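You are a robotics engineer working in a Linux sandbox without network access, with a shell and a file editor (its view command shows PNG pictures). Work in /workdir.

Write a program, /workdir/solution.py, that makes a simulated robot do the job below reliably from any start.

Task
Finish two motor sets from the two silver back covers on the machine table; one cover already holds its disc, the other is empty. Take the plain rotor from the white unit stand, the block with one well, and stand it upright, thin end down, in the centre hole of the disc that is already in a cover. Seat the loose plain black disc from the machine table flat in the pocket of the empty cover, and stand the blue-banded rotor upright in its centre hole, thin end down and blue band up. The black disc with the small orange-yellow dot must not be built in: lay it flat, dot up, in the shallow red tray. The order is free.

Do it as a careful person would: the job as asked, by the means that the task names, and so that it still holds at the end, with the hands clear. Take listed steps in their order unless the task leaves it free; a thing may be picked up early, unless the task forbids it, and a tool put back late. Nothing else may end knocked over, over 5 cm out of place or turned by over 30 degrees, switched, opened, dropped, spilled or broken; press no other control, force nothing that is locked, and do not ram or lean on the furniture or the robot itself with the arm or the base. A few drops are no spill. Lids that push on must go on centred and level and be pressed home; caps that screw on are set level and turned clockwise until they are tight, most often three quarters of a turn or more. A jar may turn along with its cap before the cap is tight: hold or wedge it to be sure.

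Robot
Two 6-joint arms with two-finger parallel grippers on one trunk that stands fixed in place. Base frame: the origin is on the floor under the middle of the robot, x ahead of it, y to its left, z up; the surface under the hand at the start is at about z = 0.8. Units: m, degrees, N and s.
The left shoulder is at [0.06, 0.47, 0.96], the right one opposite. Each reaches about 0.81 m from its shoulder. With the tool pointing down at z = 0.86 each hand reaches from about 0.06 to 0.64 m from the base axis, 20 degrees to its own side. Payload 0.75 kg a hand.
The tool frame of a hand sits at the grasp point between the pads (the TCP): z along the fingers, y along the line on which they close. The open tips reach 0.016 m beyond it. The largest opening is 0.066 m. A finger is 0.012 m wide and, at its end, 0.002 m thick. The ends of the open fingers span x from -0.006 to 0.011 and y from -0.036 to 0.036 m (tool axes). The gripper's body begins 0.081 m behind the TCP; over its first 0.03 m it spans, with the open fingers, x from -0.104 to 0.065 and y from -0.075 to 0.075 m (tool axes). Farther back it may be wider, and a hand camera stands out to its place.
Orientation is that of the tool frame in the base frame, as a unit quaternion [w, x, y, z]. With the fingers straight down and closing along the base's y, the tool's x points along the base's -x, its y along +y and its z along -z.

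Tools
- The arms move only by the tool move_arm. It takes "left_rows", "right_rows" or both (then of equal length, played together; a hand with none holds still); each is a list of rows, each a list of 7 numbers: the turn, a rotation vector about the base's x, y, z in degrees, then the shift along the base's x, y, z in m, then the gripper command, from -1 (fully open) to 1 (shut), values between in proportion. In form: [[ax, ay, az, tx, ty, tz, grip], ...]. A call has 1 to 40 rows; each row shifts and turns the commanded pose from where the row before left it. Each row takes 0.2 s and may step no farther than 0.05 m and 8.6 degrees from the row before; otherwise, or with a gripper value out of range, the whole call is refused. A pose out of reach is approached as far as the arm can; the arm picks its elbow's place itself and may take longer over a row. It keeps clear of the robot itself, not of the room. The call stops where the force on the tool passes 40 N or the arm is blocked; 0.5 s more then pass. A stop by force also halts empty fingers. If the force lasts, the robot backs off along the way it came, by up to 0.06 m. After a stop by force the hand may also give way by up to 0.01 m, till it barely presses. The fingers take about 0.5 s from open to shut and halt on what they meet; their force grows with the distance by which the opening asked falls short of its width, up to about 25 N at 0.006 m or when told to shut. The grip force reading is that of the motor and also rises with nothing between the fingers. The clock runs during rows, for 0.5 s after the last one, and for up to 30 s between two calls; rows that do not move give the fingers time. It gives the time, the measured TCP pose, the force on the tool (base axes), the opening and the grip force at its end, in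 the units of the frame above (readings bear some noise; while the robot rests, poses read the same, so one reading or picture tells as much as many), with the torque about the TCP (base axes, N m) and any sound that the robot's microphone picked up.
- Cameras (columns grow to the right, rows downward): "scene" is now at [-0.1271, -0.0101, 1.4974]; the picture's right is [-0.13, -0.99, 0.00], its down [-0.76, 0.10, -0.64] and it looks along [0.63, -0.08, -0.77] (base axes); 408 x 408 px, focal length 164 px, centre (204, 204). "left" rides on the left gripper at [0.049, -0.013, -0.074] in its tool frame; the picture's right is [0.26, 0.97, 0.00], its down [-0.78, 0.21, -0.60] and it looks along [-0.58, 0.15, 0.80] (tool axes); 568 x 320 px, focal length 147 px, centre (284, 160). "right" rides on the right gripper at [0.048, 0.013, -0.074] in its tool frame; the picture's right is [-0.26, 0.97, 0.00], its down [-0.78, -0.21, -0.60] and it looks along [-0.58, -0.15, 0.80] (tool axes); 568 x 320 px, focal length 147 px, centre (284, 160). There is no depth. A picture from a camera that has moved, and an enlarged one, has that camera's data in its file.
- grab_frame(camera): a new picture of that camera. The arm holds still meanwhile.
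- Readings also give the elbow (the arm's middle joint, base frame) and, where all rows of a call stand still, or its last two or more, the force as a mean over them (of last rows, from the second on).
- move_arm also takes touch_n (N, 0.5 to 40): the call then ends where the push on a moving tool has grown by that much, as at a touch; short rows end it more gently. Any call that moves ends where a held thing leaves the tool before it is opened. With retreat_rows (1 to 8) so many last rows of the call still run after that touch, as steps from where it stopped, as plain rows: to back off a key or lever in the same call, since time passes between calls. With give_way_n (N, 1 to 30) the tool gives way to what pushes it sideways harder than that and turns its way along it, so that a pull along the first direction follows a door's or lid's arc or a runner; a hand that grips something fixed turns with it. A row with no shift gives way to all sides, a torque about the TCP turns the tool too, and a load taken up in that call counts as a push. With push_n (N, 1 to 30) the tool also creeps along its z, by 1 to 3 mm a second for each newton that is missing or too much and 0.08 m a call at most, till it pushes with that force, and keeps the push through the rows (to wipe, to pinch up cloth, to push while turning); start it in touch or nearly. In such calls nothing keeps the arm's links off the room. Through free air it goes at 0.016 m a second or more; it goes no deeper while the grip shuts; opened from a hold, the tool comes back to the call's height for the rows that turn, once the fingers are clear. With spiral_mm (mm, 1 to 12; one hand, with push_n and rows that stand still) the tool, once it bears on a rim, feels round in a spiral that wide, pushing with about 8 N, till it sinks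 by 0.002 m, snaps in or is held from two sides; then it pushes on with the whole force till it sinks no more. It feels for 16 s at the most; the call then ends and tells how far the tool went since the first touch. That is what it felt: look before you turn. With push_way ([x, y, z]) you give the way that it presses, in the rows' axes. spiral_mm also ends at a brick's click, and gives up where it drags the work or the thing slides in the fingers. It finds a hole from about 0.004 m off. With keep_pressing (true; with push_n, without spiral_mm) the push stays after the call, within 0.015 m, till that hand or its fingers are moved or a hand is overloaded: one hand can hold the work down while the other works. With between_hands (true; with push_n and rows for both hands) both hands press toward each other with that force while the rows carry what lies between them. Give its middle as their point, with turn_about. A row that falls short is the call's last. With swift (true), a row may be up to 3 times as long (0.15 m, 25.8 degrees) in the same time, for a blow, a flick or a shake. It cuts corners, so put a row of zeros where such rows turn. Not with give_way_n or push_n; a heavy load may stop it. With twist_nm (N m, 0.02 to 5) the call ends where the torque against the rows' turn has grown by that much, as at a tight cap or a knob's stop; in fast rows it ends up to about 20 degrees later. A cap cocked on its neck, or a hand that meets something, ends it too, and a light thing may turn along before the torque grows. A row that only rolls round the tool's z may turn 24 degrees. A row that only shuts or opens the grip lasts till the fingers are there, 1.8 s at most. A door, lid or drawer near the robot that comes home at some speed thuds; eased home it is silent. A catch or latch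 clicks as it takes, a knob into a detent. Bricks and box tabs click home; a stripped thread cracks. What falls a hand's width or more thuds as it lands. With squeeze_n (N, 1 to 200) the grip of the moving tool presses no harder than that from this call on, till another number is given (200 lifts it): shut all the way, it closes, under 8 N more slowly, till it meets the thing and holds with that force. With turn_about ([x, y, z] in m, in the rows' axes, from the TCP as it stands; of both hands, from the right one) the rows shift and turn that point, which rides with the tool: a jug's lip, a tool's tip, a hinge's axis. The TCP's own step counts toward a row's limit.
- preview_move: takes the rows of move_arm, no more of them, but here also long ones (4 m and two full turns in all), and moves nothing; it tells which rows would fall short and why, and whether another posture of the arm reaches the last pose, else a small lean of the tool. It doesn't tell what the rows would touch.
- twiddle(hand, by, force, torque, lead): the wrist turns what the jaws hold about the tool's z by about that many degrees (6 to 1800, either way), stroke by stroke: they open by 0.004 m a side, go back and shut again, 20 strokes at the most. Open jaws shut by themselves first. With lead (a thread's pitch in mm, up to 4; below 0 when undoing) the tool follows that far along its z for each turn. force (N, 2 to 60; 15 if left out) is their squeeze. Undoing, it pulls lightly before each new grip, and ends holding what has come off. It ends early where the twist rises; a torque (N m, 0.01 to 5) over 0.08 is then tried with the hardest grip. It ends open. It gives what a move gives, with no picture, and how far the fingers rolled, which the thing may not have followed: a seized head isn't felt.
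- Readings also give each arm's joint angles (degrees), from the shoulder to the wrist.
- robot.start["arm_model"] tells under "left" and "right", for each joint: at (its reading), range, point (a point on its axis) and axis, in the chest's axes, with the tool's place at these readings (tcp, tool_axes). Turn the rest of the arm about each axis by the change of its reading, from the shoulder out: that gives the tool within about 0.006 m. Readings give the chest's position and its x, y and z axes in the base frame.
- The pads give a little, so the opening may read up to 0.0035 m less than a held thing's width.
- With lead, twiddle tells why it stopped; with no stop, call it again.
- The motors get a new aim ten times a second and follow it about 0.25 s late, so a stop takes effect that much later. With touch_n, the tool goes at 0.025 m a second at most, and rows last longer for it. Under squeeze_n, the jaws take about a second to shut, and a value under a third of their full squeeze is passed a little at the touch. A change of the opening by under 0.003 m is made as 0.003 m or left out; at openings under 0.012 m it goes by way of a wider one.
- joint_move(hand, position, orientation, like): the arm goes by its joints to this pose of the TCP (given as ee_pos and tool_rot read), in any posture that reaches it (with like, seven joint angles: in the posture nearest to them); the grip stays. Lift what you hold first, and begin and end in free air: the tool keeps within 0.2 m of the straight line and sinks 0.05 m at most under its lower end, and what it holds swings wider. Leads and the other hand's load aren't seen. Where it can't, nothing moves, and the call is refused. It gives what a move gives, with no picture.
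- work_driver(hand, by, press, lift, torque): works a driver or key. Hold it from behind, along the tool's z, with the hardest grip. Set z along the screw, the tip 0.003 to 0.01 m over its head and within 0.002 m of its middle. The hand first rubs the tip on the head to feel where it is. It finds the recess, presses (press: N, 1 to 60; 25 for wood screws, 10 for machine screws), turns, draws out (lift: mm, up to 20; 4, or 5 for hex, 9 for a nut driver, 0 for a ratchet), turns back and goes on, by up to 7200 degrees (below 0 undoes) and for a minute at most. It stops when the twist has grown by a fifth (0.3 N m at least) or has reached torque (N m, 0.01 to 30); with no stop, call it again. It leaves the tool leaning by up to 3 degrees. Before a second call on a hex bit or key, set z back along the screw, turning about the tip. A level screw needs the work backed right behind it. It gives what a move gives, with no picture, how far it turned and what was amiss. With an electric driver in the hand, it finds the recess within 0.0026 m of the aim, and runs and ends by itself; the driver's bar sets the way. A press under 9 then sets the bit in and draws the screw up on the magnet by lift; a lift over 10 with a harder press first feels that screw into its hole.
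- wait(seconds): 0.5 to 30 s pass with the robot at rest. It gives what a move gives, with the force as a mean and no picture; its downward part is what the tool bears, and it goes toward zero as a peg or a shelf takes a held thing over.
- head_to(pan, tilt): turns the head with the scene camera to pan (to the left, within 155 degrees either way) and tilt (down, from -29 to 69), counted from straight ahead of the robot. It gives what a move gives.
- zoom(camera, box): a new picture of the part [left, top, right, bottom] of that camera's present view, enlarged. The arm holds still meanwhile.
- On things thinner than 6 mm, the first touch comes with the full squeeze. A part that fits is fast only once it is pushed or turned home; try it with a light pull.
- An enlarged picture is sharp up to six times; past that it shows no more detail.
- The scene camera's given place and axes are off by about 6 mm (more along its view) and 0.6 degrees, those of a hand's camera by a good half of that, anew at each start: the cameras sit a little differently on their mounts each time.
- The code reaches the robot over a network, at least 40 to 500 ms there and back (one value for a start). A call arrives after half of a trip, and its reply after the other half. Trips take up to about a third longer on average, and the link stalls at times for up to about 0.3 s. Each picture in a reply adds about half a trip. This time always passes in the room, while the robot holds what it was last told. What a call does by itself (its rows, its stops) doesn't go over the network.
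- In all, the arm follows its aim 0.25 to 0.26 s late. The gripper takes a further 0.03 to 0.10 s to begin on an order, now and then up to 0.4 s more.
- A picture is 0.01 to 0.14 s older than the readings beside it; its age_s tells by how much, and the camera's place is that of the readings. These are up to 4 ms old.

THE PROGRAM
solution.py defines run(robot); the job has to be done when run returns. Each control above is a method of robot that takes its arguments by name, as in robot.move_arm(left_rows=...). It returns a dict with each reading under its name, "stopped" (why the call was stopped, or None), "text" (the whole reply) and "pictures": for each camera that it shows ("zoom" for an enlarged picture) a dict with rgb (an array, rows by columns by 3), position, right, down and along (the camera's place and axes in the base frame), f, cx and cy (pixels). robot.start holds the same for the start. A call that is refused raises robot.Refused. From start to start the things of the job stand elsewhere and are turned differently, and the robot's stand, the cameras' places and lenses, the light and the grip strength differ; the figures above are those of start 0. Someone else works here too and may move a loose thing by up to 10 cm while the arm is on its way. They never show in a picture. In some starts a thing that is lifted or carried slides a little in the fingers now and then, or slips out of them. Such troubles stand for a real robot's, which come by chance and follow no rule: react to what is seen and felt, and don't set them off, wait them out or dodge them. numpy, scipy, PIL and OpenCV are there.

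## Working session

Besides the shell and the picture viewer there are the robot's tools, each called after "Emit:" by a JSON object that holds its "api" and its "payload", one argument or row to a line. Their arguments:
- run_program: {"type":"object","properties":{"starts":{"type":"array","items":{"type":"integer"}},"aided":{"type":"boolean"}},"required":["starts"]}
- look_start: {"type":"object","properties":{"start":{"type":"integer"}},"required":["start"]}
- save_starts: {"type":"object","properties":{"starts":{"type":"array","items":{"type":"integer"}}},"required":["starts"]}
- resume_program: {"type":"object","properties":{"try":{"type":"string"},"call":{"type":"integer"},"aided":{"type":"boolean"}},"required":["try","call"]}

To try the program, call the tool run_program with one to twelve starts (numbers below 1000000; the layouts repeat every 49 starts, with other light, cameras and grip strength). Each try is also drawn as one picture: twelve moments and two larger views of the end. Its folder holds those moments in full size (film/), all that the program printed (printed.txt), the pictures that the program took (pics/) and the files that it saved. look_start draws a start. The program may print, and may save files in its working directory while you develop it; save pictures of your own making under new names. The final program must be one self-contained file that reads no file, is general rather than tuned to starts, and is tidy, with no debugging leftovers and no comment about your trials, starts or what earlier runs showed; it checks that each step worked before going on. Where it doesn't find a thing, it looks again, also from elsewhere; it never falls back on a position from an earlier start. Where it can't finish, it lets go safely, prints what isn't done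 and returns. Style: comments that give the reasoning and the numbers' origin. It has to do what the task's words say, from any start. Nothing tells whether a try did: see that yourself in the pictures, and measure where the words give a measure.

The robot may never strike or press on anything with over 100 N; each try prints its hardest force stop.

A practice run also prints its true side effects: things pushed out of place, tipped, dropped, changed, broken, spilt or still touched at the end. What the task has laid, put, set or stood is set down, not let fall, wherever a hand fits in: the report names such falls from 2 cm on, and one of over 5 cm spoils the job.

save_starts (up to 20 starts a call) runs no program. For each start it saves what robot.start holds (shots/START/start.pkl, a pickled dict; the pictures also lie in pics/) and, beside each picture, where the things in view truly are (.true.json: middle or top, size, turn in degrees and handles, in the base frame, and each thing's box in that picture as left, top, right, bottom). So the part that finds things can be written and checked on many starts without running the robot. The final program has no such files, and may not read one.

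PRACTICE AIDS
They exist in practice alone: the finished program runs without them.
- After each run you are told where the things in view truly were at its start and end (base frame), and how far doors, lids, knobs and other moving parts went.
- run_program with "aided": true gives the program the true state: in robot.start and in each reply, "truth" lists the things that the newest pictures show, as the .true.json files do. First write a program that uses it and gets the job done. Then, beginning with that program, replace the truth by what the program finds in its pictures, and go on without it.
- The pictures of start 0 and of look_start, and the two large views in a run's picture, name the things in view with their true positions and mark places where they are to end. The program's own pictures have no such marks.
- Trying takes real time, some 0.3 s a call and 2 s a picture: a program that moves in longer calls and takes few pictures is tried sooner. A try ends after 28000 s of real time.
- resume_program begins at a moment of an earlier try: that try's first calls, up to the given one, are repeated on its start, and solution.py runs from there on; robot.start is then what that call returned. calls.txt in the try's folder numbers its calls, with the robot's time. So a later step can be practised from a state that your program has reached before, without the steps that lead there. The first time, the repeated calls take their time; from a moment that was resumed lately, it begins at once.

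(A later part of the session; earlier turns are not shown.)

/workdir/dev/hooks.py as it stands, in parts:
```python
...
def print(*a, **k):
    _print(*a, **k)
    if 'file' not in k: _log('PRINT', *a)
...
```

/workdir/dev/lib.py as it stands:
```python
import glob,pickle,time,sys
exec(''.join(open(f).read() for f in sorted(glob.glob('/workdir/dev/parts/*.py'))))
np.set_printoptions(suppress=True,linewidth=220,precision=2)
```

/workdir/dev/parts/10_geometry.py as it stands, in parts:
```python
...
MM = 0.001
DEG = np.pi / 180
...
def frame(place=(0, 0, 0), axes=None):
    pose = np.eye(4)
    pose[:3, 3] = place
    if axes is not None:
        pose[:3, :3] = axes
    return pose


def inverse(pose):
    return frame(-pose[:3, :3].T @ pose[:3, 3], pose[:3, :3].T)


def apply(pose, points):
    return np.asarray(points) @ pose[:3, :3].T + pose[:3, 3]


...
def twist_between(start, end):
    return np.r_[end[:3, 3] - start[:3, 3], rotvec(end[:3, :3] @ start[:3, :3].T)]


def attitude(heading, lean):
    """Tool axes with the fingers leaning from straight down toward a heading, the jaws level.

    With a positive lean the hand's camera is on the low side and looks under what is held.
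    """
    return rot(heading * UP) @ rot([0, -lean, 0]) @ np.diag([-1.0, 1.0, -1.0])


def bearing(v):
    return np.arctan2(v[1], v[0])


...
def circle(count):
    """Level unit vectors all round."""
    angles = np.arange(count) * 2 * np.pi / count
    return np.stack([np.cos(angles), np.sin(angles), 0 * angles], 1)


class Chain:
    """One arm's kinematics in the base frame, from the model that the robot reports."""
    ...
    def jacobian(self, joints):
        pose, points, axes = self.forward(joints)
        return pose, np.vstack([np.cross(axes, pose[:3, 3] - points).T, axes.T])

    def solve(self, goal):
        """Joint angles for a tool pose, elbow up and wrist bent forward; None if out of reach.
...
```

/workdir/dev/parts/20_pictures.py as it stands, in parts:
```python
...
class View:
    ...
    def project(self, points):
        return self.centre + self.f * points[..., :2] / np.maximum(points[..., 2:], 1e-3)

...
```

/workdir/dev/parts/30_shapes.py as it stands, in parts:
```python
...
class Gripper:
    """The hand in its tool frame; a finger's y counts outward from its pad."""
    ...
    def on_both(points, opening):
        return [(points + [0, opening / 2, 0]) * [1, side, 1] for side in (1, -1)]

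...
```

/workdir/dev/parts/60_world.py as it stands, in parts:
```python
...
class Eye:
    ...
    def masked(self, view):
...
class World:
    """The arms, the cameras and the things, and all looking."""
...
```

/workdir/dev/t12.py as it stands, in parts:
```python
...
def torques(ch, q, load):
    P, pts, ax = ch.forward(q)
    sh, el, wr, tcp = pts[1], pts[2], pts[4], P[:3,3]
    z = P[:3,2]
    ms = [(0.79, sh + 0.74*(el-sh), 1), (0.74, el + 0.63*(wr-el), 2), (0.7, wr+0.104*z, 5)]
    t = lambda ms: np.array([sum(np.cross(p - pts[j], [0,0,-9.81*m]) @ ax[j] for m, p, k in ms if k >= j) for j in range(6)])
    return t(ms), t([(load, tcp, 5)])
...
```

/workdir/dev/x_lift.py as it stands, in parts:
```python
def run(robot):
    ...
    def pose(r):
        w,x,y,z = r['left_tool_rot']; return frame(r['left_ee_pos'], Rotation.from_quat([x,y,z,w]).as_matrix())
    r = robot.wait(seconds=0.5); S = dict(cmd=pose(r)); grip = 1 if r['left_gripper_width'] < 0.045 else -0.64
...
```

```bash
cd /workdir/dev; cat > t13.py <<'EOF'
from lib import *
import pickle, sys
np.set_printoptions(suppress=True, precision=1, linewidth=200)
s = pickle.load(open('/workdir/runs/017_start1/start.pkl','rb'))
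D = pickle.load(open('/workdir/runs/017_start1/fric.pkl','rb'))
ch = Chain(s, 'right')
for x in D[:48]:
    if x[0] != 'right': break
    print(x[4]/DEG, 'mv', np.sign(np.round((x[4]-x[2])/DEG)).astype(int), 'lead', (x[3]-x[4])/DEG, 'cart', twist_between(ch.pose(x[4]), ch.pose(x[3]))/np.repeat([MM,DEG],3))
EOF
python3 t13.py | sed 's/  */ /g; s/\[ /[/g'
```

```text
[-10.7 -10.8 101.1 1.1 60.1 -1.2] mv [-1 1 -1 1 -1 -1] lead [0.7 0.8 -1.1 -1.1 -0.1 1.2] cart [5.6 0.7 2.5 -0.6 -0.3 -0.3]
[-12.3 -8.2 101.2 3.3 58.5 -2.7] mv [-1 1 0 1 -1 -1] lead [0.4 0.3 0.6 -0.7 -0.3 0.6] cart [-0.6 0.8 -5.9 -0.2 0.7 -0.2]
[-11.6 -12. 101.5 2.8 60.3 0.5] mv [1 -1 0 0 1 1] lead [0.6 -1.4 0. -1. 0.9 1.2] cart [-5.9 2.2 8.1 -0.4 -0.4 -0.5]
[-9.5 -12.1 102.9 -1.8 57.7 1.3] mv [1 0 1 -1 -1 1] lead [0.5 -0.5 0.1 -1.1 -0.1 0.7] cart [-1. 0.2 3. -0.8 -0.4 -0.1]
[-9. -12.1 102.9 -1.9 57.4 1.8] mv [0 0 0 0 0 1] lead [0.3 0.6 -0.7 -0.7 0.4 1. ] cart [2.2 -0.1 0.3 -0.1 0.3 -0.5]
[-11. -12.1 102.9 3. 60.9 -3.5] mv [-1 0 0 1 1 -1] lead [0.3 -0.9 -0.2 -0.9 0.5 0.8] cart [-3.2 -0. 6.5 -0.5 -0.4 -0.4]
[-24.8 4.4 86.1 -40. 49.7 59.7] mv [-1 1 -1 -1 -1 1] lead [-0.2 0.6 -1.1 0. 0.3 0.3] cart [1.9 -3.3 1.9 0. -0.4 -0.6]
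[-24.3 7.7 88.1 -38.3 50.3 62.9] mv [1 1 1 1 1 1] lead [0.1 0.8 -0.8 0.9 1. -0.3] cart [1.6 0.8 -4.1 0.9 0.6 -0.4]
[-26.8 2.8 84.5 -41.4 48.7 62.4] mv [-1 -1 -1 -1 -1 0] lead [0. -1.5 -1.4 -0.1 0.4 -0.1] cart [-4.3 1.7 23. -1.3 -2.1 -0.2]
[-25.9 7.9 83.1 -37.8 50.7 58.6] mv [1 1 -1 1 1 -1] lead [0. 0.1 -0.7 0.7 0.5 -0.5] cart [0.8 0.8 1.7 0.4 -0.1 0. ]
[-25.9 7.9 87.4 -42.3 52. 61.6] mv [0 0 1 -1 1 1] lead [0.3 0.2 0.4 -0.4 0.8 0.7] cart [-2. 1.5 -4.8 0.3 0.7 -0.7]
[-26.8 5.6 87.7 -38.9 51.6 58. ] mv [-1 -1 0 1 0 -1] lead [-0. -1.9 -0.1 0.1 0.1 0.4] cart [-4.7 2.5 17.3 -0.6 -2.1 -0.3]
[-25.5 14.8 75.9 40.8 59.9 -40.6] mv [1 1 -1 1 1 -1] lead [0.5 0.2 -0.9 -0.8 0.1 0.6] cart [2.4 1.9 2.7 -0.6 -0. 0.1]
[-25.7 17. 76.4 40.1 62.1 -42.1] mv [0 1 0 -1 1 -1] lead [0.1 -0.1 0.4 -1.2 0.2 0.4] cart [-2.5 -0.4 -4.8 -0.6 1.1 0. ]
[-26.9 18.1 76.9 42.1 59. -41.7] mv [-1 1 1 1 -1 0] lead [0.1 -0.1 0.7 -0.5 -1. 0.4] cart [-0.1 -1.5 -3.2 -0.3 0.2 -0.8]
[-25. 18.2 73.1 38.8 59.3 -42.2] mv [1 0 -1 -1 0 -1] lead [0.7 -1.3 -0.6 -1.2 -0.5 0.5] cart [0.2 3.9 14.6 -1.6 -1.4 0.1]
[-26.5 13.7 72.8 42. 62.2 -41.7] mv [-1 -1 0 1 1 0] lead [0.1 -2.2 -0.2 -0.3 -0.3 0. ] cart [-5.3 2.5 21.9 -1.5 -2.3 -0.2]
[-26.6 13.6 72.7 38.1 58.7 -42.7] mv [0 0 0 -1 -1 -1] lead [0.6 -0.6 0.2 -1. -1.3 0.1] cart [1.1 1.2 5. -1.4 -0.9 -0.4]
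[-25.5 17.9 60.7 2.5 30. -2.5] mv [1 1 -1 -1 -1 1] lead [0.5 0.1 -0.7 -2.5 -0. 2.5] cart [0.7 0.8 5.1 -0.3 -0.5 -0.8]
[-23.9 20.3 61.2 3.2 28.5 -0.2] mv [1 1 1 1 -1 1] lead [0.5 0.3 -0.2 -1.3 0.1 1.4] cart [2.3 2.5 -2.5 0.1 0.3 -0.2]
[-23.8 20.8 59.1 4.5 31.6 -2.8] mv [0 1 -1 1 1 -1] lead [0.5 -0.1 -0.3 -1.6 0.2 1.3] cart [0.4 2.9 3.5 -0.4 -0.1 -0.2]
[-24.3 20.8 61.3 -1.2 31.4 1.4] mv [-1 0 1 -1 0 1] lead [0.2 -0.5 0.1 -1.5 0.3 1.5] cart [-2.6 0.7 4.3 -0.1 -0.1 -0.6]
[-26.2 20.9 62.5 2.7 32.7 1.1] mv [-1 0 1 1 1 0] lead [0.2 -0.5 0.4 -1.4 0.3 1.4] cart [-2.6 1. 1.7 -0. 0.2 -0.6]
[-24.1 18.5 60.5 2.9 32.9 -2.1] mv [1 -1 -1 0 0 -1] lead [0.2 -3.1 0.4 -1. 0. 0.6] cart [-12.7 6.4 29.9 -1.4 -2.3 -0.2]
[-20.4 1.7 94.6 -80. 69. 89.1] mv [1 -1 1 -1 1 1] lead [0.4 -1.7 0.4 -0. 1. 0.9] cart [-8.5 4.6 10.3 -0.5 -1.9 -0.8]
[-18.7 1.7 96.3 -83.3 70.3 87.5] mv [1 0 1 -1 1 -1] lead [0.6 -0.4 0.2 0.3 1.1 -0.2] cart [-2.8 4.1 1.1 0.1 0.1 -0.6]
[-21.1 3.2 94.5 -78.8 71. 91.6] mv [-1 1 -1 1 1 1] lead [0. 0.2 -0.5 0.6 0.7 0.3] cart [-1.2 0.2 -0.1 0.4 -0.7 -0.8]
[-19.1 -1.4 92.8 -82.7 67.4 91.5] mv [1 -1 -1 -1 -1 0] lead [0.3 -2. 0. -0. 0.2 0.7] cart [-8.5 4.7 14.9 -0.6 -2.5 0. ]
[-20.8 -2.4 92.7 -78.1 70.7 87.5] mv [-1 -1 0 1 1 -1] lead [0.1 -1.5 0.2 0.6 1.3 0.3] cart [-10.5 3.7 7. 0.2 -1.5 -1.2]
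[-18.8 -2.1 97.6 -81.3 67.9 90.7] mv [1 0 1 -1 -1 1] lead [0.2 0.4 0.3 0.1 0.1 0.5] cart [2. 0.6 -5.1 0.3 0.2 -0. ]
[-20.1 9.6 70.3 -19.4 89.8 -0.4] mv [-1 1 -1 1 1 -1] lead [0.1 0.4 -0.3 -0.6 0.2 0.4] cart [0.6 -1.4 -0.7 -0.4 0.3 -0.4]
[-19.5 11.3 70.6 -21.2 88.6 -3.3] mv [1 1 0 -1 -1 -1] lead [0.2 0.4 0.7 -0.8 -0.5 0.4] cart [0.6 -1.5 -5.8 -0.6 0.7 -0.1]
[-21.6 13.3 69.5 -18.6 88.5 0.4] mv [-1 1 -1 1 0 1] lead [-0.2 0.6 -0.5 -0.3 -0.2 0.7] cart [1.8 -3.5 -1.4 -0.3 -0.2 -0.8]
[-19.4 13.2 67.9 -21.4 92. -1.5] mv [1 0 -1 -1 1 -1] lead [0.5 -1.8 -0.4 -0.9 0.2 0.5] cart [-3.4 1.8 16.8 -1.5 -1.8 -0.2]
[-21.3 10.7 70.1 -18. 88.8 -2.5] mv [-1 -1 1 1 -1 -1] lead [0.2 -1.9 1. -0.7 -0.6 0.6] cart [-5.4 1.2 10.4 -1.1 -1.4 -0.3]
[-18.7 11. 69.2 -22.1 92.1 -2.4] mv [1 0 -1 -1 1 0] lead [0.5 0.4 -0.3 -0.8 0.4 0.8] cart [1.1 0.6 -0.5 -0.6 0.4 -0.5]
[-25. 27.9 45.6 0.5 60.2 -0.6] mv [-1 1 -1 1 -1 1] lead [-0. 0.1 -0.6 -0.5 -0.2 0.6] cart [0.3 -2.3 4.2 -0.3 -0.6 -0.6]
[-23.5 27.9 43.4 -1.9 58.7 -1.5] mv [1 0 -1 -1 -1 -1] lead [0.3 -2.3 0.5 -1. -0.9 0.4] cart [-6.2 3. 23.1 -1.6 -2.2 -0.2]
[-26.7 27.9 45. -1.7 62.4 -3.3] mv [-1 0 1 0 1 -1] lead [0.2 -2.8 1. -0.9 0.1 0.5] cart [-9.7 4.3 22.5 -1.2 -1.3 -0.4]
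[-26. 28.5 49. 2.6 62.1 -2.1] mv [1 1 1 1 0 1] lead [0.4 0.9 -1.1 -0.3 0.8 0.5] cart [2.9 1.8 -3.1 0.2 0.5 -0. ]
[-24.5 30.6 43.7 -0.7 61.9 -2.8] mv [1 1 -1 -1 0 -1] lead [0.5 0.2 -0.8 -1.3 -0.1 0.7] cart [2.3 1.1 4.1 -1. -0.4 -0.3]
[-25.7 30.6 43.7 -1.5 60.9 1. ] mv [-1 0 0 -1 -1 1] lead [0. -0.3 -0.8 -0.7 0.5 0.7] cart [-2.1 -0.8 8.2 -0.4 -0.5 -0.7]
[-10.9 -8.7 99.5 0.8 60.2 -1. ] mv [1 -1 1 1 -1 -1] lead [0.9 -1.3 0.5 -0.8 -0.2 1. ] cart [-2.9 4.6 6.2 -0.5 -0.9 0. ]
[-10.4 -8.9 99.2 2.3 57.9 -0.6] mv [0 0 0 1 -1 0] lead [1.1 0.2 -0.6 -1.1 -0.9 1.5] cart [5.4 4. 3.8 -0.5 -1.1 -0.2]
[-11.5 -10.1 99. 0.2 57.9 0.7] mv [-1 -1 0 -1 0 1] lead [0.8 -1.3 -0.1 -1.7 -0. 1.9] cart [-2.7 1.5 10.1 -0.9 -1.3 -0.8]
[-12.3 -10.2 97.4 -1.3 59. 0.8] mv [-1 0 -1 -1 1 0] lead [0.6 -1.4 -0. -1.4 -0.3 1.4] cart [-2.7 1.2 10.7 -0.9 -1.6 -0.6]
[-12.1 -11.4 101.4 -0.5 58.1 -2.4] mv [0 -1 1 1 -1 -1] lead [0.8 -1.2 0.6 -0.8 -0.6 0.9] cart [-2. 3.3 5. -0.6 -1.1 -0. ]
[-9.9 -8.4 98.9 2.7 61.9 -1.8] mv [1 1 -1 1 1 1] lead [0.7 1. -0.6 -0.5 0. 0.8] cart [4.3 2.9 -3.1 -0. 0.5 -0. ]
```

```bash
cd /workdir/dev; cat > t14.py <<'EOF'
from lib import *
from t12 import torques
from scipy.optimize import least_squares
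import pickle, sys
np.set_printoptions(suppress=True, precision=2, linewidth=200)
s = pickle.load(open('/workdir/runs/017_start1/start.pkl','rb'))
D = pickle.load(open('/workdir/runs/017_start1/fric.pkl','rb'))
U = np.repeat([MM, DEG], 3)
for side in ('right', 'left'):
    ch = Chain(s, side); d = [x for x in D if x[0] == side]
    T = np.array([torques(ch, x[4], 0)[0] for x in d]); mv = np.array([x[4]-x[2] for x in d])/DEG
    J = [ch.jacobian(x[4]) for x in d]; E = np.array([twist_between(j[0], ch.pose(x[3])) for j, x in zip(J, d)]); Ji = np.array([np.linalg.inv(j[1]) for j in J])
    m = np.abs(mv) > 0.5; sg = np.sign(mv)
    print(side, s[side+'_tool_rot'], s[side+'_ee_pos'])
    for mode in ('none', 'gain', 'gain2'):
        def res(p):
            g = np.repeat([1, 1 if mode == 'none' else p[6]], 3) if mode != 'gain2' else np.r_[p[6], p[6], p[7], 1, 1, 1] 
            lead = np.einsum('nij,nj->ni', Ji, (E + p[:6]*U) * g) / DEG
            r = lead - (p[8:14]*sg + np.c_[0*T[:,0], p[14]*T[:,1] + p[15]*sg[:,1]*T[:,1] + p[16], p[17]+0*T[:,0], p[18]*T[:,3], p[19]*T[:,4], 0*T[:,0]])
            return r
        p0 = np.zeros(20); p0[6:8] = 1
        o = least_squares(lambda p: np.r_[res(p)[m], 1e-3*(p-p0)], p0, loss='soft_l1', f_scale=0.3); r = res(o.x)
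        print(mode, 'off', o.x[:6], 'gain', o.x[6:8], 'play', o.x[8:14], 'sag', o.x[14:], 'rms', np.array([r[m[:, j], j].std() for j in range(6)]))
EOF
python3 t14.py
```

```text
right [-0.004, -0.001, 1.0, -0.002] [0.3943, -0.2994, 1.0586]
none off [ 0.79 -0.99  2.83  0.13 -0.56  0.39] gain [1. 1.] play [0.13 0.24 0.44 0.21 0.32 0.13] sag [-0.22  0.18  0.39 -0.49  0.95 -0.16] rms [0.21 0.26 0.54 0.43 0.35 0.4 ]
gain off [-0.39 -0.67  1.88  0.13 -0.64  0.37] gain [0.78 1.  ] play [0.14 0.3  0.44 0.16 0.24 0.13] sag [-0.22  0.15  0.2  -0.08  0.75 -0.24] rms [0.2  0.26 0.4  0.37 0.33 0.32]
gain2 off [-0.58 -0.49  0.45  0.27 -0.17  0.38] gain [0.69 0.98] play [0.09 0.33 0.28 0.24 0.34 0.13] sag [-0.2   0.11  0.37 -0.15  1.01  0.09] rms [0.17 0.2  0.37 0.4  0.33 0.4 ]
left [-0.016, 0.0, 1.0, -0.008] [0.3691, 0.6587, 0.9957]
none off [ 1.94 -0.5   0.44  0.1  -0.26  0.35] gain [1. 1.] play [ 0.16 -0.33  0.34  0.24  0.31  0.22] sag [-0.27  0.25  0.75 -0.31  0.9  -0.09] rms [0.17 0.29 0.64 0.37 0.33 0.28]
gain off [ 1.68 -0.37  0.8   0.07 -0.44  0.34] gain [0.84 1.  ] play [ 0.16 -0.24  0.39  0.22  0.21  0.19] sag [-0.26  0.22  0.64 -0.3   0.85  0.17] rms [0.16 0.27 0.54 0.33 0.31 0.23]
gain2 off [-0.19 -0.03 -1.6   0.22  0.09  0.35] gain [0.63 0.92] play [ 0.11 -0.2   0.22  0.23  0.33  0.22] sag [-0.2   0.17  0.38  0.07  0.87  0.04] rms [0.13 0.25 0.44 0.37 0.31 0.31]
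```

```bash
cd /workdir/dev; cat > t15.py <<'EOF'
from lib import *
from t12 import torques
import pickle, sys
np.set_printoptions(suppress=True, precision=2, linewidth=200)
s = pickle.load(open('/workdir/runs/017_start1/start.pkl','rb'))
D = pickle.load(open('/workdir/runs/017_start1/fric.pkl','rb'))
for side in ('right', 'left'):
    d = [x for x in D if x[0] == side]
    q = np.array([x[4] for x in d])/DEG; aim = np.array([x[3] for x in d])/DEG; lead = aim - q; mv = q - np.array([x[2] for x in d])/DEG
    dc = np.diff(np.vstack([aim[:1], aim]), axis=0)
    if side == 'left':
        for k in range(len(d)): print(k, 'q', q[k,1:3].round(0), 'cmd step', dc[k,1:3].round(1), 'moved', mv[k,1:3].round(1), 'lead', lead[k,1:3].round(1), 'F', d[k][5])
EOF
python3 t15.py | sed 's/  */ /g; s/\[ /[/g'
```

```text
0 q [-10. 100.] cmd step [0. 0.] moved [6.1 -10.3] lead [0.2 -0.4] F [-10.1, 3.0, -5.4]
1 q [-6. 102.] cmd step [3.8 2.3] moved [3.8 1.4] lead [0.2 0.6] F [0.8, 0.4, 6.8]
2 q [-6. 102.] cmd step [-1.6 -0.3] moved [0. 0.1] lead [-1.4 0.2] F [4.6, -1.7, -3.8]
3 q [-6. 103.] cmd step [1.3 0.9] moved [-0. 0.9] lead [-0.1 0.2] F [6.2, -1.7, 2.8]
4 q [-6. 102.] cmd step [-0.5 -1.3] moved [-0. -0.5] lead [-0.6 -0.5] F [-3.7, 0.6, -4.8]
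5 q [-6. 97.] cmd step [0.9 -4.6] moved [0.3 -4.9] lead [-0. -0.2] F [-11.2, 0.9, -5.2]
6 q [5. 86.] cmd step [11.1 -12.1] moved [10.8 -11.1] lead [0.3 -1.1] F [-11.1, 6.6, -3.1]
7 q [5. 88.] cmd step [-2.2 2.9] moved [-0.1 1.6] lead [-1.8 0.2] F [13.5, -6.3, 3.0]
8 q [4. 86.] cmd step [-1.4 -1.9] moved [-1. -1.3] lead [-2.2 -0.4] F [2.1, 1.3, -5.4]
9 q [8. 83.] cmd step [5.9 -3. ] moved [4.1 -3.4] lead [-0.4 -0. ] F [-13.4, 5.2, -5.0]
10 q [4. 83.] cmd step [-5.9 0.7] moved [-4.2 0.2] lead [-2.1 0.5] F [11.3, -6.1, 2.8]
11 q [8. 85.] cmd step [6.4 3.1] moved [4.7 2.2] lead [-0.4 1.4] F [1.7, -0.5, 3.6]
12 q [15. 75.] cmd step [7.2 -11.8] moved [7.1 -10.5] lead [-0.3 0.1] F [-14.6, 7.4, -6.0]
13 q [15. 74.] cmd step [-2.1 -1.7] moved [-0.1 -1.2] lead [-2.3 -0.3] F [1.7, -1.9, -4.9]
14 q [13. 76.] cmd step [-1.8 3.1] moved [-2. 2.3] lead [-2.1 0.5] F [16.2, -7.4, 4.1]
15 q [18. 78.] cmd step [6.9 1.1] moved [4.9 1.7] lead [-0.1 -0.1] F [-2.8, 2.1, 1.4]
16 q [15. 73.] cmd step [-5.3 -4. ] moved [-3. -4.7] lead [-2.5 0.5] F [1.3, 0.1, -5.4]
17 q [15. 77.] cmd step [0.2 4.2] moved [-0.1 3.7] lead [-2.2 1. ] F [15.8, -6.8, 3.3]
18 q [18. 61.] cmd step [5.2 -17.8] moved [3.2 -16.1] lead [-0.2 -0.6] F [-16.5, 7.1, -7.2]
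19 q [21. 62.] cmd step [3.1 1.8] moved [2.7 1.5] lead [0.2 -0.3] F [0.2, -1.1, 3.8]
20 q [19. 61.] cmd step [-5.3 -0.7] moved [-2.3 -1.3] lead [-2.8 0.3] F [0.5, -0.9, -6.8]
21 q [18. 61.] cmd step [-1. 0.7] moved [-1. 0.] lead [-2.9 0.9] F [13.1, -6.7, 3.7]
22 q [18. 58.] cmd step [0.4 -3.7] moved [0. -3.] lead [-2.6 0.2] F [-0.8, 1.0, -7.7]
23 q [22. 57.] cmd step [6.7 -1. ] moved [4.5 -0.9] lead [-0.4 0.1] F [-18.5, 8.1, -10.5]
24 q [2. 95.] cmd step [-21.8 37.9] moved [-20.6 37.8] lead [-1.6 0.2] F [13.2, -6.6, 2.6]
25 q [3. 97.] cmd step [3.2 2.1] moved [1.7 2.1] lead [-0.1 0.2] F [2.2, 0.7, 4.7]
26 q [-2. 97.] cmd step [-6.7 -0.6] moved [-5.4 0.2] lead [-1.4 -0.6] F [2.9, -3.1, -4.9]
27 q [-1. 93.] cmd step [2.1 -4.2] moved [0.7 -4.1] lead [-0. -0.7] F [-10.5, 3.8, -5.6]
28 q [4. 96.] cmd step [5.1 4.4] moved [5.2 3.4] lead [-0.1 0.3] F [2.0, 0.8, 4.9]
29 q [4. 94.] cmd step [-0.9 -3.4] moved [0. -2.1] lead [-1.1 -1. ] F [-3.9, -0.6, -6.6]
30 q [10. 70.] cmd step [7.3 -23.3] moved [6.4 -24.4] lead [-0.1 0.1] F [-14.9, 5.1, -9.5]
31 q [12. 72.] cmd step [2. 3.] moved [1.4 2.4] lead [0.4 0.7] F [1.0, -1.3, 4.5]
32 q [12. 72.] cmd step [0.2 -1.3] moved [0.4 -0.4] lead [0.2 -0.2] F [-11.4, 4.5, -4.6]
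33 q [12. 72.] cmd step [-0.8 0.6] moved [0. 0.] lead [-0.6 0.3] F [5.0, -1.7, 4.6]
34 q [12. 69.] cmd step [1.2 -3.2] moved [0.4 -2.8] lead [0.2 -0.1] F [-15.2, 5.4, -9.9]
35 q [10. 69.] cmd step [-4.3 -0.3] moved [-2.4 -0.3] lead [-1.6 -0.1] F [4.0, -2.7, -5.7]
36 q [28. 46.] cmd step [19.6 -23.7] moved [18.2 -23.1] lead [-0.1 -0.7] F [-19.4, 10.0, -9.9]
37 q [28. 46.] cmd step [-2.8 2.6] moved [-0. 0.7] lead [-2.9 1.2] F [24.8, -11.9, 11.7]
38 q [30. 44.] cmd step [4.9 -4.7] moved [1.6 -2. ] lead [0.4 -1.5] F [-21.0, 8.6, -10.5]
39 q [30. 46.] cmd step [-0.1 3.2] moved [0.5 1.6] lead [-0.2 0.1] F [1.4, -0.2, 4.8]
40 q [32. 47.] cmd step [1.6 1.7] moved [1.7 1. ] lead [-0.3 0.9] F [0.9, 0.2, 4.0]
41 q [30. 45.] cmd step [-5.5 -0.4] moved [-2.1 -1.7] lead [-3.7 2.1] F [2.5, -1.6, -3.9]
42 q [-9. 100.] cmd step [-36. 52.6] moved [-38.4 54.3] lead [-1.3 0.4] F [13.5, -3.5, 3.5]
43 q [-6. 98.] cmd step [3.7 -2.7] moved [2.2 -1.7] lead [0.2 -0.5] F [-11.4, 2.5, -4.7]
44 q [-12. 98.] cmd step [-7.1 1.2] moved [-5.8 0.5] lead [-1.1 0.1] F [12.1, -2.1, 4.7]
45 q [-9. 99.] cmd step [5.4 -0.1] moved [3.7 0.2] lead [0.6 -0.2] F [-1.6, -0.1, 2.1]
46 q [-10. 103.] cmd step [-3.3 4.3] moved [-1.5 4. ] lead [-1.1 0.1] F [13.4, -3.2, 5.6]
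47 q [-11. 100.] cmd step [-1. -4.] moved [-1. -3.1] lead [-1.1 -0.8] F [1.6, -0.5, -8.6]
```

```bash
cd /workdir/dev; cat > t16.py <<'EOF'
from lib import *
from t12 import torques
import pickle, sys, glob, json
np.set_printoptions(suppress=True, precision=1, linewidth=200)
s = pickle.load(open('/workdir/runs/017_start1/start.pkl','rb'))
ch = Chain(s, 'left')
for r in (0.55, 0.61, 0.655):
  for z in (0.905, 0.95):
    print('r', r, 'z', z)
    for lean in (40, 50, 60, 75):
        row = []
        for h in (0, 20, 40, 60):
            P = frame(ch.shoulder*[1,1,0] + [r, 0, z], attitude(-h*DEG, lean*DEG)); q = ch.solve(P)
            if q is None: row.append('   -   '); continue
            a, l = torques(ch, q, 0.65); row.append('%4.1f (s%2.0f e%2.0f r%3.0f p%2.0f)' % (a[1]+l[1], *(q[1:5]/DEG)))
        print('  lean', lean, ' | '.join(row))
R = {}
for f in glob.glob('/workdir/shots/*/pics/*scene*.true.json'):
    T = json.load(open(f)); T = T if isinstance(T, list) else T.get('things', T)
    for t in T:
        if t['name'] in ('rotor', 'blue banded rotor', 'back cover', 'white unit stand') and 'centre' in t: R.setdefault(t['name'], set()).add((round(t['centre'][0], 2), round(t['centre'][1], 2)))
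for k in R: print(k, sorted(R[k]))
EOF
python3 t16.py
```

```text
r 0.55 z 0.905
  lean 40 10.2 (s22 e100 r -0 p18) | 10.3 (s23 e97 r 38 p27) | 10.6 (s28 e90 r 45 p44) | 11.1 (s35 e77 r 44 p62)
  lean 50 10.0 (s21 e108 r -0 p 2) | 10.1 (s23 e104 r 74 p22) | 10.5 (s28 e95 r 65 p42) | 11.0 (s36 e81 r 57 p63)
  lean 60  9.8 (s21 e114 r180 p15) | 10.0 (s24 e110 r111 p26) | 10.4 (s29 e100 r 84 p46) | 11.0 (s38 e84 r 69 p66)
  lean 75  9.8 (s26 e119 r180 p40) | 10.0 (s28 e115 r136 p45) | 10.4 (s34 e103 r104 p57) | 11.0 (s42 e85 r 84 p73)
r 0.55 z 0.95
  lean 40 10.0 (s18 e97 r -0 p26) | 10.2 (s20 e94 r 31 p33) | 10.5 (s24 e86 r 41 p49) | 11.0 (s32 e74 r 42 p67)
  lean 50  9.8 (s16 e105 r -0 p 9) |  9.9 (s18 e102 r 58 p25) | 10.3 (s24 e93 r 59 p46) | 10.9 (s32 e78 r 54 p66)
  lean 60  9.6 (s16 e112 r180 p 7) |  9.8 (s18 e108 r 96 p25) | 10.2 (s24 e98 r 77 p47) | 10.9 (s34 e82 r 66 p68)
  lean 75  9.6 (s19 e118 r180 p33) |  9.7 (s22 e114 r131 p40) | 10.2 (s28 e103 r100 p56) | 10.9 (s37 e85 r 82 p74)
r 0.61 z 0.905
  lean 40 11.6 (s32 e83 r -0 p25) | 11.7 (s34 e80 r 30 p33) | 12.0 (s39 e70 r 40 p50) | 12.5 (s48 e53 r 41 p70)
  lean 50 11.4 (s30 e92 r -0 p 9) | 11.5 (s32 e88 r 58 p24) | 11.8 (s38 e77 r 58 p45) | 12.4 (s48 e59 r 53 p67)
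  lean 60 11.2 (s30 e98 r180 p 8) | 11.3 (s32 e94 r 97 p24) | 11.7 (s38 e83 r 77 p45) | 12.3 (s49 e62 r 65 p68)
  lean 75 11.2 (s33 e104 r180 p33) | 11.3 (s35 e100 r132 p39) | 11.7 (s42 e87 r100 p54) | 12.3 (s52 e65 r 82 p73)
r 0.61 z 0.95
  lean 40 11.5 (s29 e79 r -0 p32) | 11.6 (s31 e76 r 26 p39) | 12.0 (s36 e66 r 36 p55) | 12.5 (s46 e48 r 39 p75)
  lean 50 11.2 (s26 e89 r -0 p15) | 11.4 (s28 e85 r 47 p28) | 11.7 (s34 e74 r 53 p49) | 12.4 (s45 e55 r 51 p71)
  lean 60 11.0 (s25 e96 r180 p 1) | 11.2 (s27 e92 r 82 p24) | 11.6 (s34 e81 r 71 p47) | 12.3 (s45 e60 r 63 p71)
  lean 75 11.0 (s27 e104 r180 p26) | 11.1 (s30 e99 r126 p35) | 11.5 (s37 e86 r 96 p53) | 12.2 (s48 e64 r 80 p74)
r 0.655 z 0.905
  lean 40 12.7 (s41 e67 r -0 p32) | 12.8 (s43 e63 r 25 p40) | 13.1 (s50 e50 r 35 p57) |    -   
  lean 50 12.4 (s38 e77 r -0 p15) | 12.5 (s40 e73 r 46 p28) | 12.9 (s47 e60 r 51 p49) | 13.5 (s63 e30 r 49 p76)
  lean 60 12.2 (s37 e85 r180 p 2) | 12.4 (s39 e81 r 83 p23) | 12.8 (s46 e67 r 70 p47) | 13.4 (s61 e38 r 61 p72)
  lean 75 12.1 (s39 e92 r180 p26) | 12.3 (s42 e87 r126 p34) | 12.7 (s49 e72 r 95 p52) | 13.3 (s63 e43 r 79 p73)
r 0.655 z 0.95
  lean 40 12.6 (s38 e63 r -0 p39) | 12.7 (s40 e59 r 22 p46) | 13.1 (s48 e44 r 33 p63) |    -   
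  lean 50 12.3 (s34 e74 r -0 p21) | 12.4 (s37 e70 r 39 p32) | 12.8 (s44 e56 r 47 p53) | 13.5 (s65 e17 r 48 p83)
  lean 60 12.1 (s33 e83 r -0 p 4) | 12.2 (s35 e79 r 69 p25) | 12.7 (s43 e64 r 65 p49) | 13.4 (s59 e33 r 60 p76)
  lean 75 12.0 (s34 e91 r180 p20) | 12.1 (s37 e86 r119 p31) | 12.6 (s44 e72 r 91 p51) | 13.3 (s60 e42 r 77 p74)
rotor [(0.48, 0.01), (0.48, 0.07), (0.48, 0.12), (0.53, 0.01), (0.53, 0.07), (0.53, 0.12)]
blue banded rotor [(0.46, -0.3), (0.46, -0.25), (0.46, -0.2), (0.51, -0.3), (0.51, -0.25), (0.51, -0.2)]
back cover [(0.41, 0.18), (0.41, 0.23), (0.43, -0.18), (0.43, -0.13), (0.43, -0.08), (0.44, -0.1), (0.44, -0.09), (0.44, -0.08), (0.44, -0.07), (0.44, -0.06), (0.44, -0.03), (0.45, -0.16), (0.45, -0.15), (0.45, -0.14), (0.45, -0.13), (0.45, -0.11), (0.45, -0.1), (0.45, -0.09), (0.45, -0.01), (0.46, -0.1), (0.47, -0.17), (0.47, -0.15), (0.47, -0.14), (0.47, -0.07), (0.47, -0.06), (0.48, -0.18), (0.48, -0.16), (0.48, -0.09), (0.48, -0.07), (0.48, -0.05), (0.49, -0.16), (0.49, -0.07), (0.49, -0.05), (0.51, -0.15), (0.51, -0.14), (0.51, -0.06), (0.52, -0.15), (0.52, -0.06)]
white unit stand [(0.48, 0.01), (0.48, 0.07), (0.48, 0.12), (0.53, 0.01), (0.53, 0.07), (0.53, 0.12)]
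```

```bash
cd /workdir/dev; cat lib.py off.py | head -60; cat > t17.py <<'EOF'
from lib import *
import pickle
s = pickle.load(open('/workdir/runs/017_start1/start.pkl','rb'))
class R: start = s
w = World(R); ims = []
for arm, rgb, op, m in ((w.arms[0], None, 0.066, [-5.3,1.2,1.9]), (w.arms[1], cv2.imread('/workdir/runs/013_start1/l6.png')[:, :, ::-1], 0.0394, [-3.4,-0.5,-3.6])):
    w.belief.mean[w.belief.blocks[arm.keys[2]][:3]] = np.array(m)*MM; arm.opening = op
    eye = w.eyes[arm]; v = eye.masked(eye.whole); im = cv2.resize(np.clip((v.rgb if rgb is None else rgb)*1.0, 0, 255)**0.6*9.1, None, fx=2, fy=2).astype(np.uint8)
    cv2.drawContours(im, cv2.findContours(cv2.resize(v.hidden, None, fx=2, fy=2), cv2.RETR_LIST, cv2.CHAIN_APPROX_NONE)[0], -1, (255,0,0), 1)
    for y in (10, 20, 30, 40, 50):
      for x, z, c in ((20, -40, (0,255,0)), (20, -55, (0,0,255)), (20,-25,(255,255,0))):
        for f in Gripper.on_both(np.array([[x, y, z]])*MM, op):
            p = v.project(apply(inverse(arm.camera_in_tool), f))[0]*2; cv2.circle(im, tuple(int(a) for a in p), 3, c, -1)
    ims.append(im)
cv2.imwrite('/tmp/m.png', np.vstack(ims)[:, :, ::-1])
EOF
python3 t17.py
```

```text
import glob,pickle,time,sys
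exec(''.join(open(f).read() for f in sorted(glob.glob('/workdir/dev/parts/*.py'))))
np.set_printoptions(suppress=True,linewidth=220,precision=2)
from lib import *
class Fake:
    def __init__(s,start): s.start=start
def pano(D):
    n=D['n'];t=D['tiles'];w=D['pic'];parts=[]
    for z in t:
        u=int(round(204-z['cx']/6));v=int(round(204-z['cy']/6))
        parts.append(z['rgb']*w['rgb'][v:v+68,u:u+68].mean()/z['rgb'].mean())
    return View({**t[0],'rgb':np.vstack([np.hstack(parts[k:k+n[0]]) for k in range(0,len(parts),n[0])]).astype(np.float32)})
def overlay(view,items,scale=1):
    im=np.clip(view.rgb,0,255).astype(np.uint8).copy()
    if scale!=1: im=cv2.resize(im,None,fx=scale,fy=scale,interpolation=cv2.INTER_CUBIC)
    for pix,c in items:
        for p in pix: cv2.circle(im,tuple(np.rint((p+.5)*scale-.5).astype(int).tolist()),1,c,-1)
    return im
if __name__=='__main__':
  for run in sys.argv[1:]:
    D=pickle.load(open(f'../runs/{run}/data.pkl','rb'));v=pano(D);W=World(Fake(D['start']));eye=W.eyes[None];items=[]
    for th in (W.stand,W.tray,W.filled_cover,W.empty_cover,W.plain_disc,W.blue_rotor,W.plain_rotor):
        t=time.time();c=W.sweep(v,eye,th.shape);print(th.name,'%.1f s'%(time.time()-t))
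        for p in c[:4]:
            th.put(p,np.zeros(6));th.put(p,th.sliding(5,6));pose_of,_,sp=W.expect(eye,th)
            f=best_fit(v,W.outline_of(th),pose_of(),sp)
            if f:
                P=eye.pose@f.pose;print('   ',p[:3,3]*1e3,P[:3,3]*1e3,'sup %.2f sur %.1f'%(f.support,f.surprise),'%.1f'%(time.time()-t))
                if f.support>.5: items.append((in_picture(v,W.outline_of(th)(f.pose),f.pose)[1],(255,0,255)))
        th.base=None
    cv2.imwrite('/tmp/a.png',overlay(v,items)[:,:,::-1])
```

View /tmp/m.png

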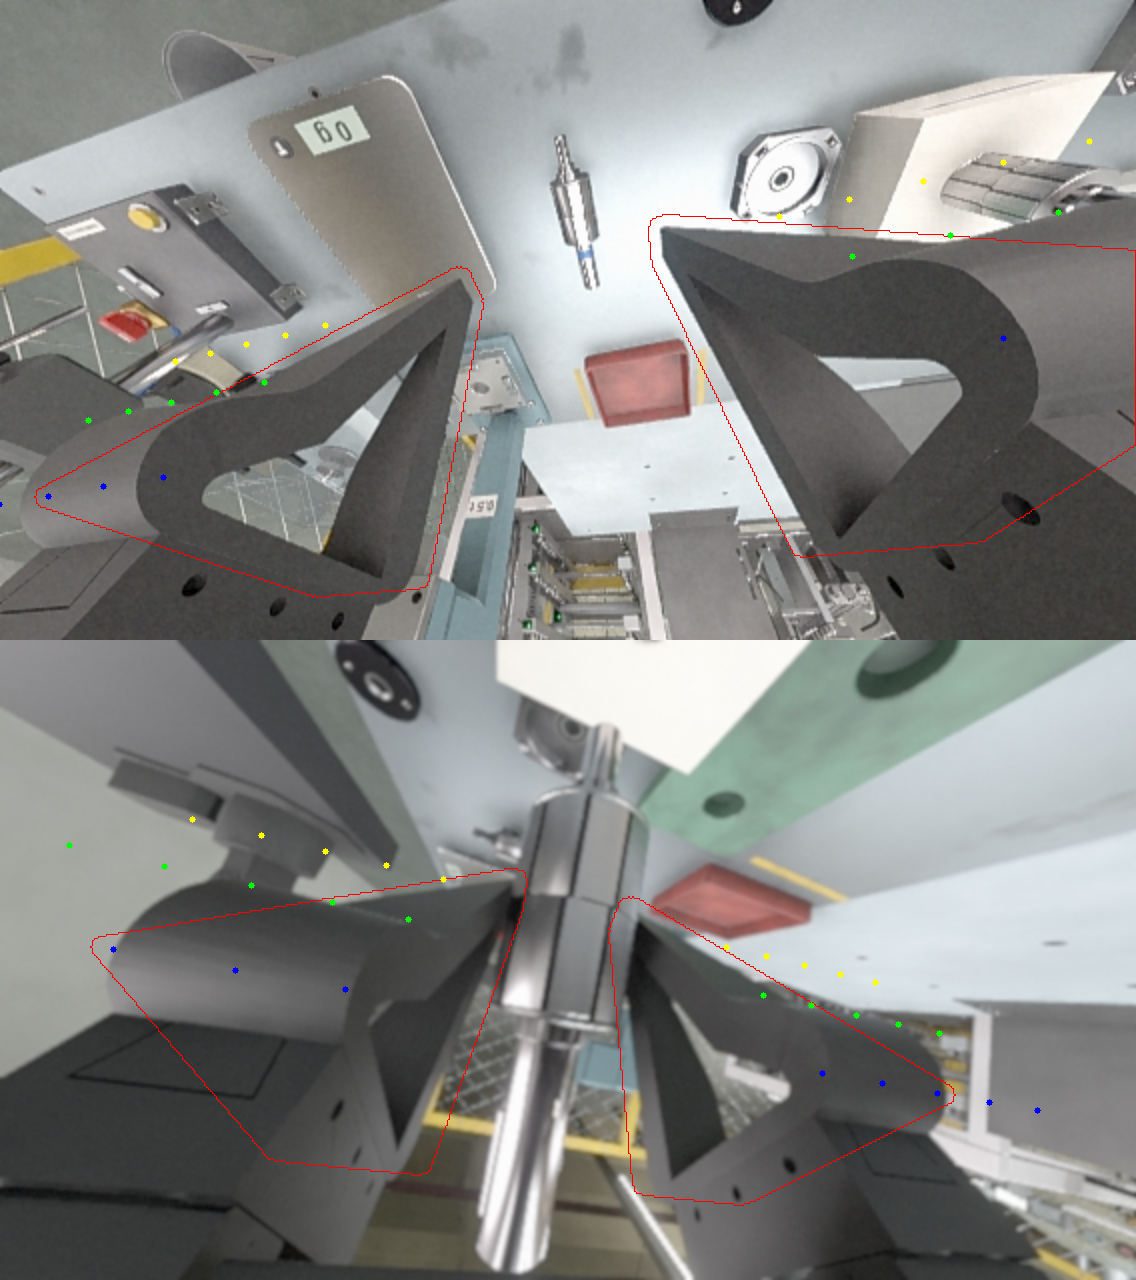

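```bash
cd /workdir/dev; cat > t16.py <<'EOF'
from lib import *
from t12 import torques
import pickle, sys, glob, json
np.set_printoptions(suppress=True, precision=1, linewidth=200)
s = pickle.load(open('/workdir/runs/017_start1/start.pkl','rb'))
ch = Chain(s, 'right'); print(ch.range/DEG)
for x, y in ((0.455, -0.3), (0.455, -0.2), (0.505, -0.3), (0.505, -0.2)):
    row = []
    for lean in (50, 60, 70, 80, 90):
        P = frame((x - 0.008, y, 0.82), attitude(0, (lean-90)*DEG)); q = ch.solve(P)
        if q is None: row.append('   -   '); continue
        a, l = torques(ch, q, 0.65); row.append('%4.1f (s%2.0f e%2.0f r%3.0f p%2.0f)' % (a[1]+l[1], *(q[1:5]/DEG)))
    print(x, y, ' | '.join(row))
for x, y in ((0.43, -0.18), (0.47, -0.1), (0.52, -0.06)):
  for h in (0, 30, 60, 90):
    row = []
    for lean in (50, 60, 70, 80, 90):
        P = frame((x, y, 0.872), attitude(bearing(np.array([x,y,0])-ch.shoulder) + h*DEG, lean*DEG)); q = ch.solve(P)
        if q is None: row.append('   -   '); continue
        a, l = torques(ch, q, 0.65); row.append('%4.1f (s%2.0f e%2.0f r%3.0f p%2.0f)' % (a[1]+l[1], *(q[1:5]/DEG)))
    print(x, y, h, ' | '.join(row))
EOF
python3 t16.py
```

```text
[[-175.  175.]
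 [-104.   70.]
 [   2.  178.]
 [-175.  175.]
 [-105.  126.]
 [-175.  175.]]
0.455 -0.3 10.7 (s51 e64 r 12 p103) | 10.4 (s44 e74 r 10 p90) | 10.0 (s37 e84 r  7 p78) |  9.5 (s31 e93 r  4 p65) |  9.1 (s26 e102 r  0 p52)
0.455 -0.2 11.7 (s62 e43 r 19 p111) | 11.4 (s53 e57 r 14 p97) | 11.0 (s45 e69 r 10 p84) | 10.6 (s39 e79 r  6 p71) | 10.2 (s34 e88 r  0 p59)
0.505 -0.3 11.8 (s65 e37 r 12 p117) | 11.4 (s54 e54 r  9 p101) | 11.0 (s46 e67 r  6 p86) | 10.6 (s39 e78 r  4 p72) | 10.2 (s33 e89 r  0 p58)
0.505 -0.2    -    | 12.4 (s69 e24 r 14 p113) | 12.0 (s56 e48 r  9 p94) | 11.6 (s48 e62 r  5 p79) | 11.2 (s41 e74 r  0 p65)
0.43 -0.18 0  8.3 (s14 e128 r-180 p12) |  8.2 (s17 e132 r-180 p29) |  8.3 (s22 e136 r-180 p47) |  8.5 (s28 e137 r-180 p65) |  8.7 (s36 e135 r-180 p81)
0.43 -0.18 30  8.5 (s18 e121 r 90 p31) |  8.5 (s21 e125 r110 p41) |  8.5 (s25 e127 r121 p53) |  8.7 (s31 e127 r127 p66) |  8.8 (s38 e126 r130 p80)
0.43 -0.18 60  9.3 (s27 e104 r 63 p57) |  9.3 (s31 e106 r 74 p63) |  9.4 (s35 e106 r 82 p71) |  9.5 (s40 e105 r 89 p79) |  9.6 (s45 e104 r 94 p87)
0.43 -0.18 90 10.3 (s39 e81 r 47 p83) | 10.4 (s44 e80 r 54 p89) | 10.5 (s48 e78 r 61 p95) | 10.6 (s53 e76 r 68 p101) | 10.7 (s58 e74 r 74 p107)
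0.47 -0.1 0 10.2 (s25 e108 r-180 p 3) | 10.1 (s26 e114 r-180 p20) | 10.1 (s30 e117 r-180 p37) | 10.1 (s34 e118 r-180 p53) | 10.3 (s40 e118 r-180 p68)
0.47 -0.1 30 10.4 (s29 e101 r 77 p31) | 10.3 (s31 e106 r101 p36) | 10.3 (s34 e108 r117 p46) | 10.4 (s38 e109 r126 p58) | 10.5 (s44 e108 r132 p70)
0.47 -0.1 60 11.2 (s39 e81 r 59 p60) | 11.1 (s42 e83 r 70 p64) | 11.1 (s45 e84 r 80 p70) | 11.2 (s49 e84 r 89 p76) | 11.3 (s54 e83 r 97 p84)
0.47 -0.1 90 12.2 (s56 e48 r 48 p92) | 12.2 (s61 e46 r 56 p96) | 12.3 (s65 e42 r 65 p101) | 12.3 (s70 e39 r 74 p105) | 12.4 (s76 e34 r 83 p109)
0.52 -0.06 0 11.6 (s34 e91 r -0 p 5) | 11.5 (s35 e97 r-180 p12) | 11.4 (s37 e101 r-180 p28) | 11.5 (s41 e103 r-180 p44) | 11.6 (s46 e102 r-180 p58)
0.52 -0.06 30 11.9 (s39 e83 r 64 p33) | 11.8 (s39 e88 r 90 p34) | 11.7 (s42 e91 r110 p42) | 11.7 (s45 e93 r122 p52) | 11.8 (s50 e92 r130 p63)
0.52 -0.06 60 12.6 (s52 e57 r 54 p66) | 12.6 (s53 e61 r 66 p67) | 12.5 (s56 e62 r 77 p70) | 12.5 (s59 e62 r 87 p75) | 12.6 (s64 e60 r 96 p81)
0.52 -0.06 90    -    |    -    |    -    |    -    |    -   
```

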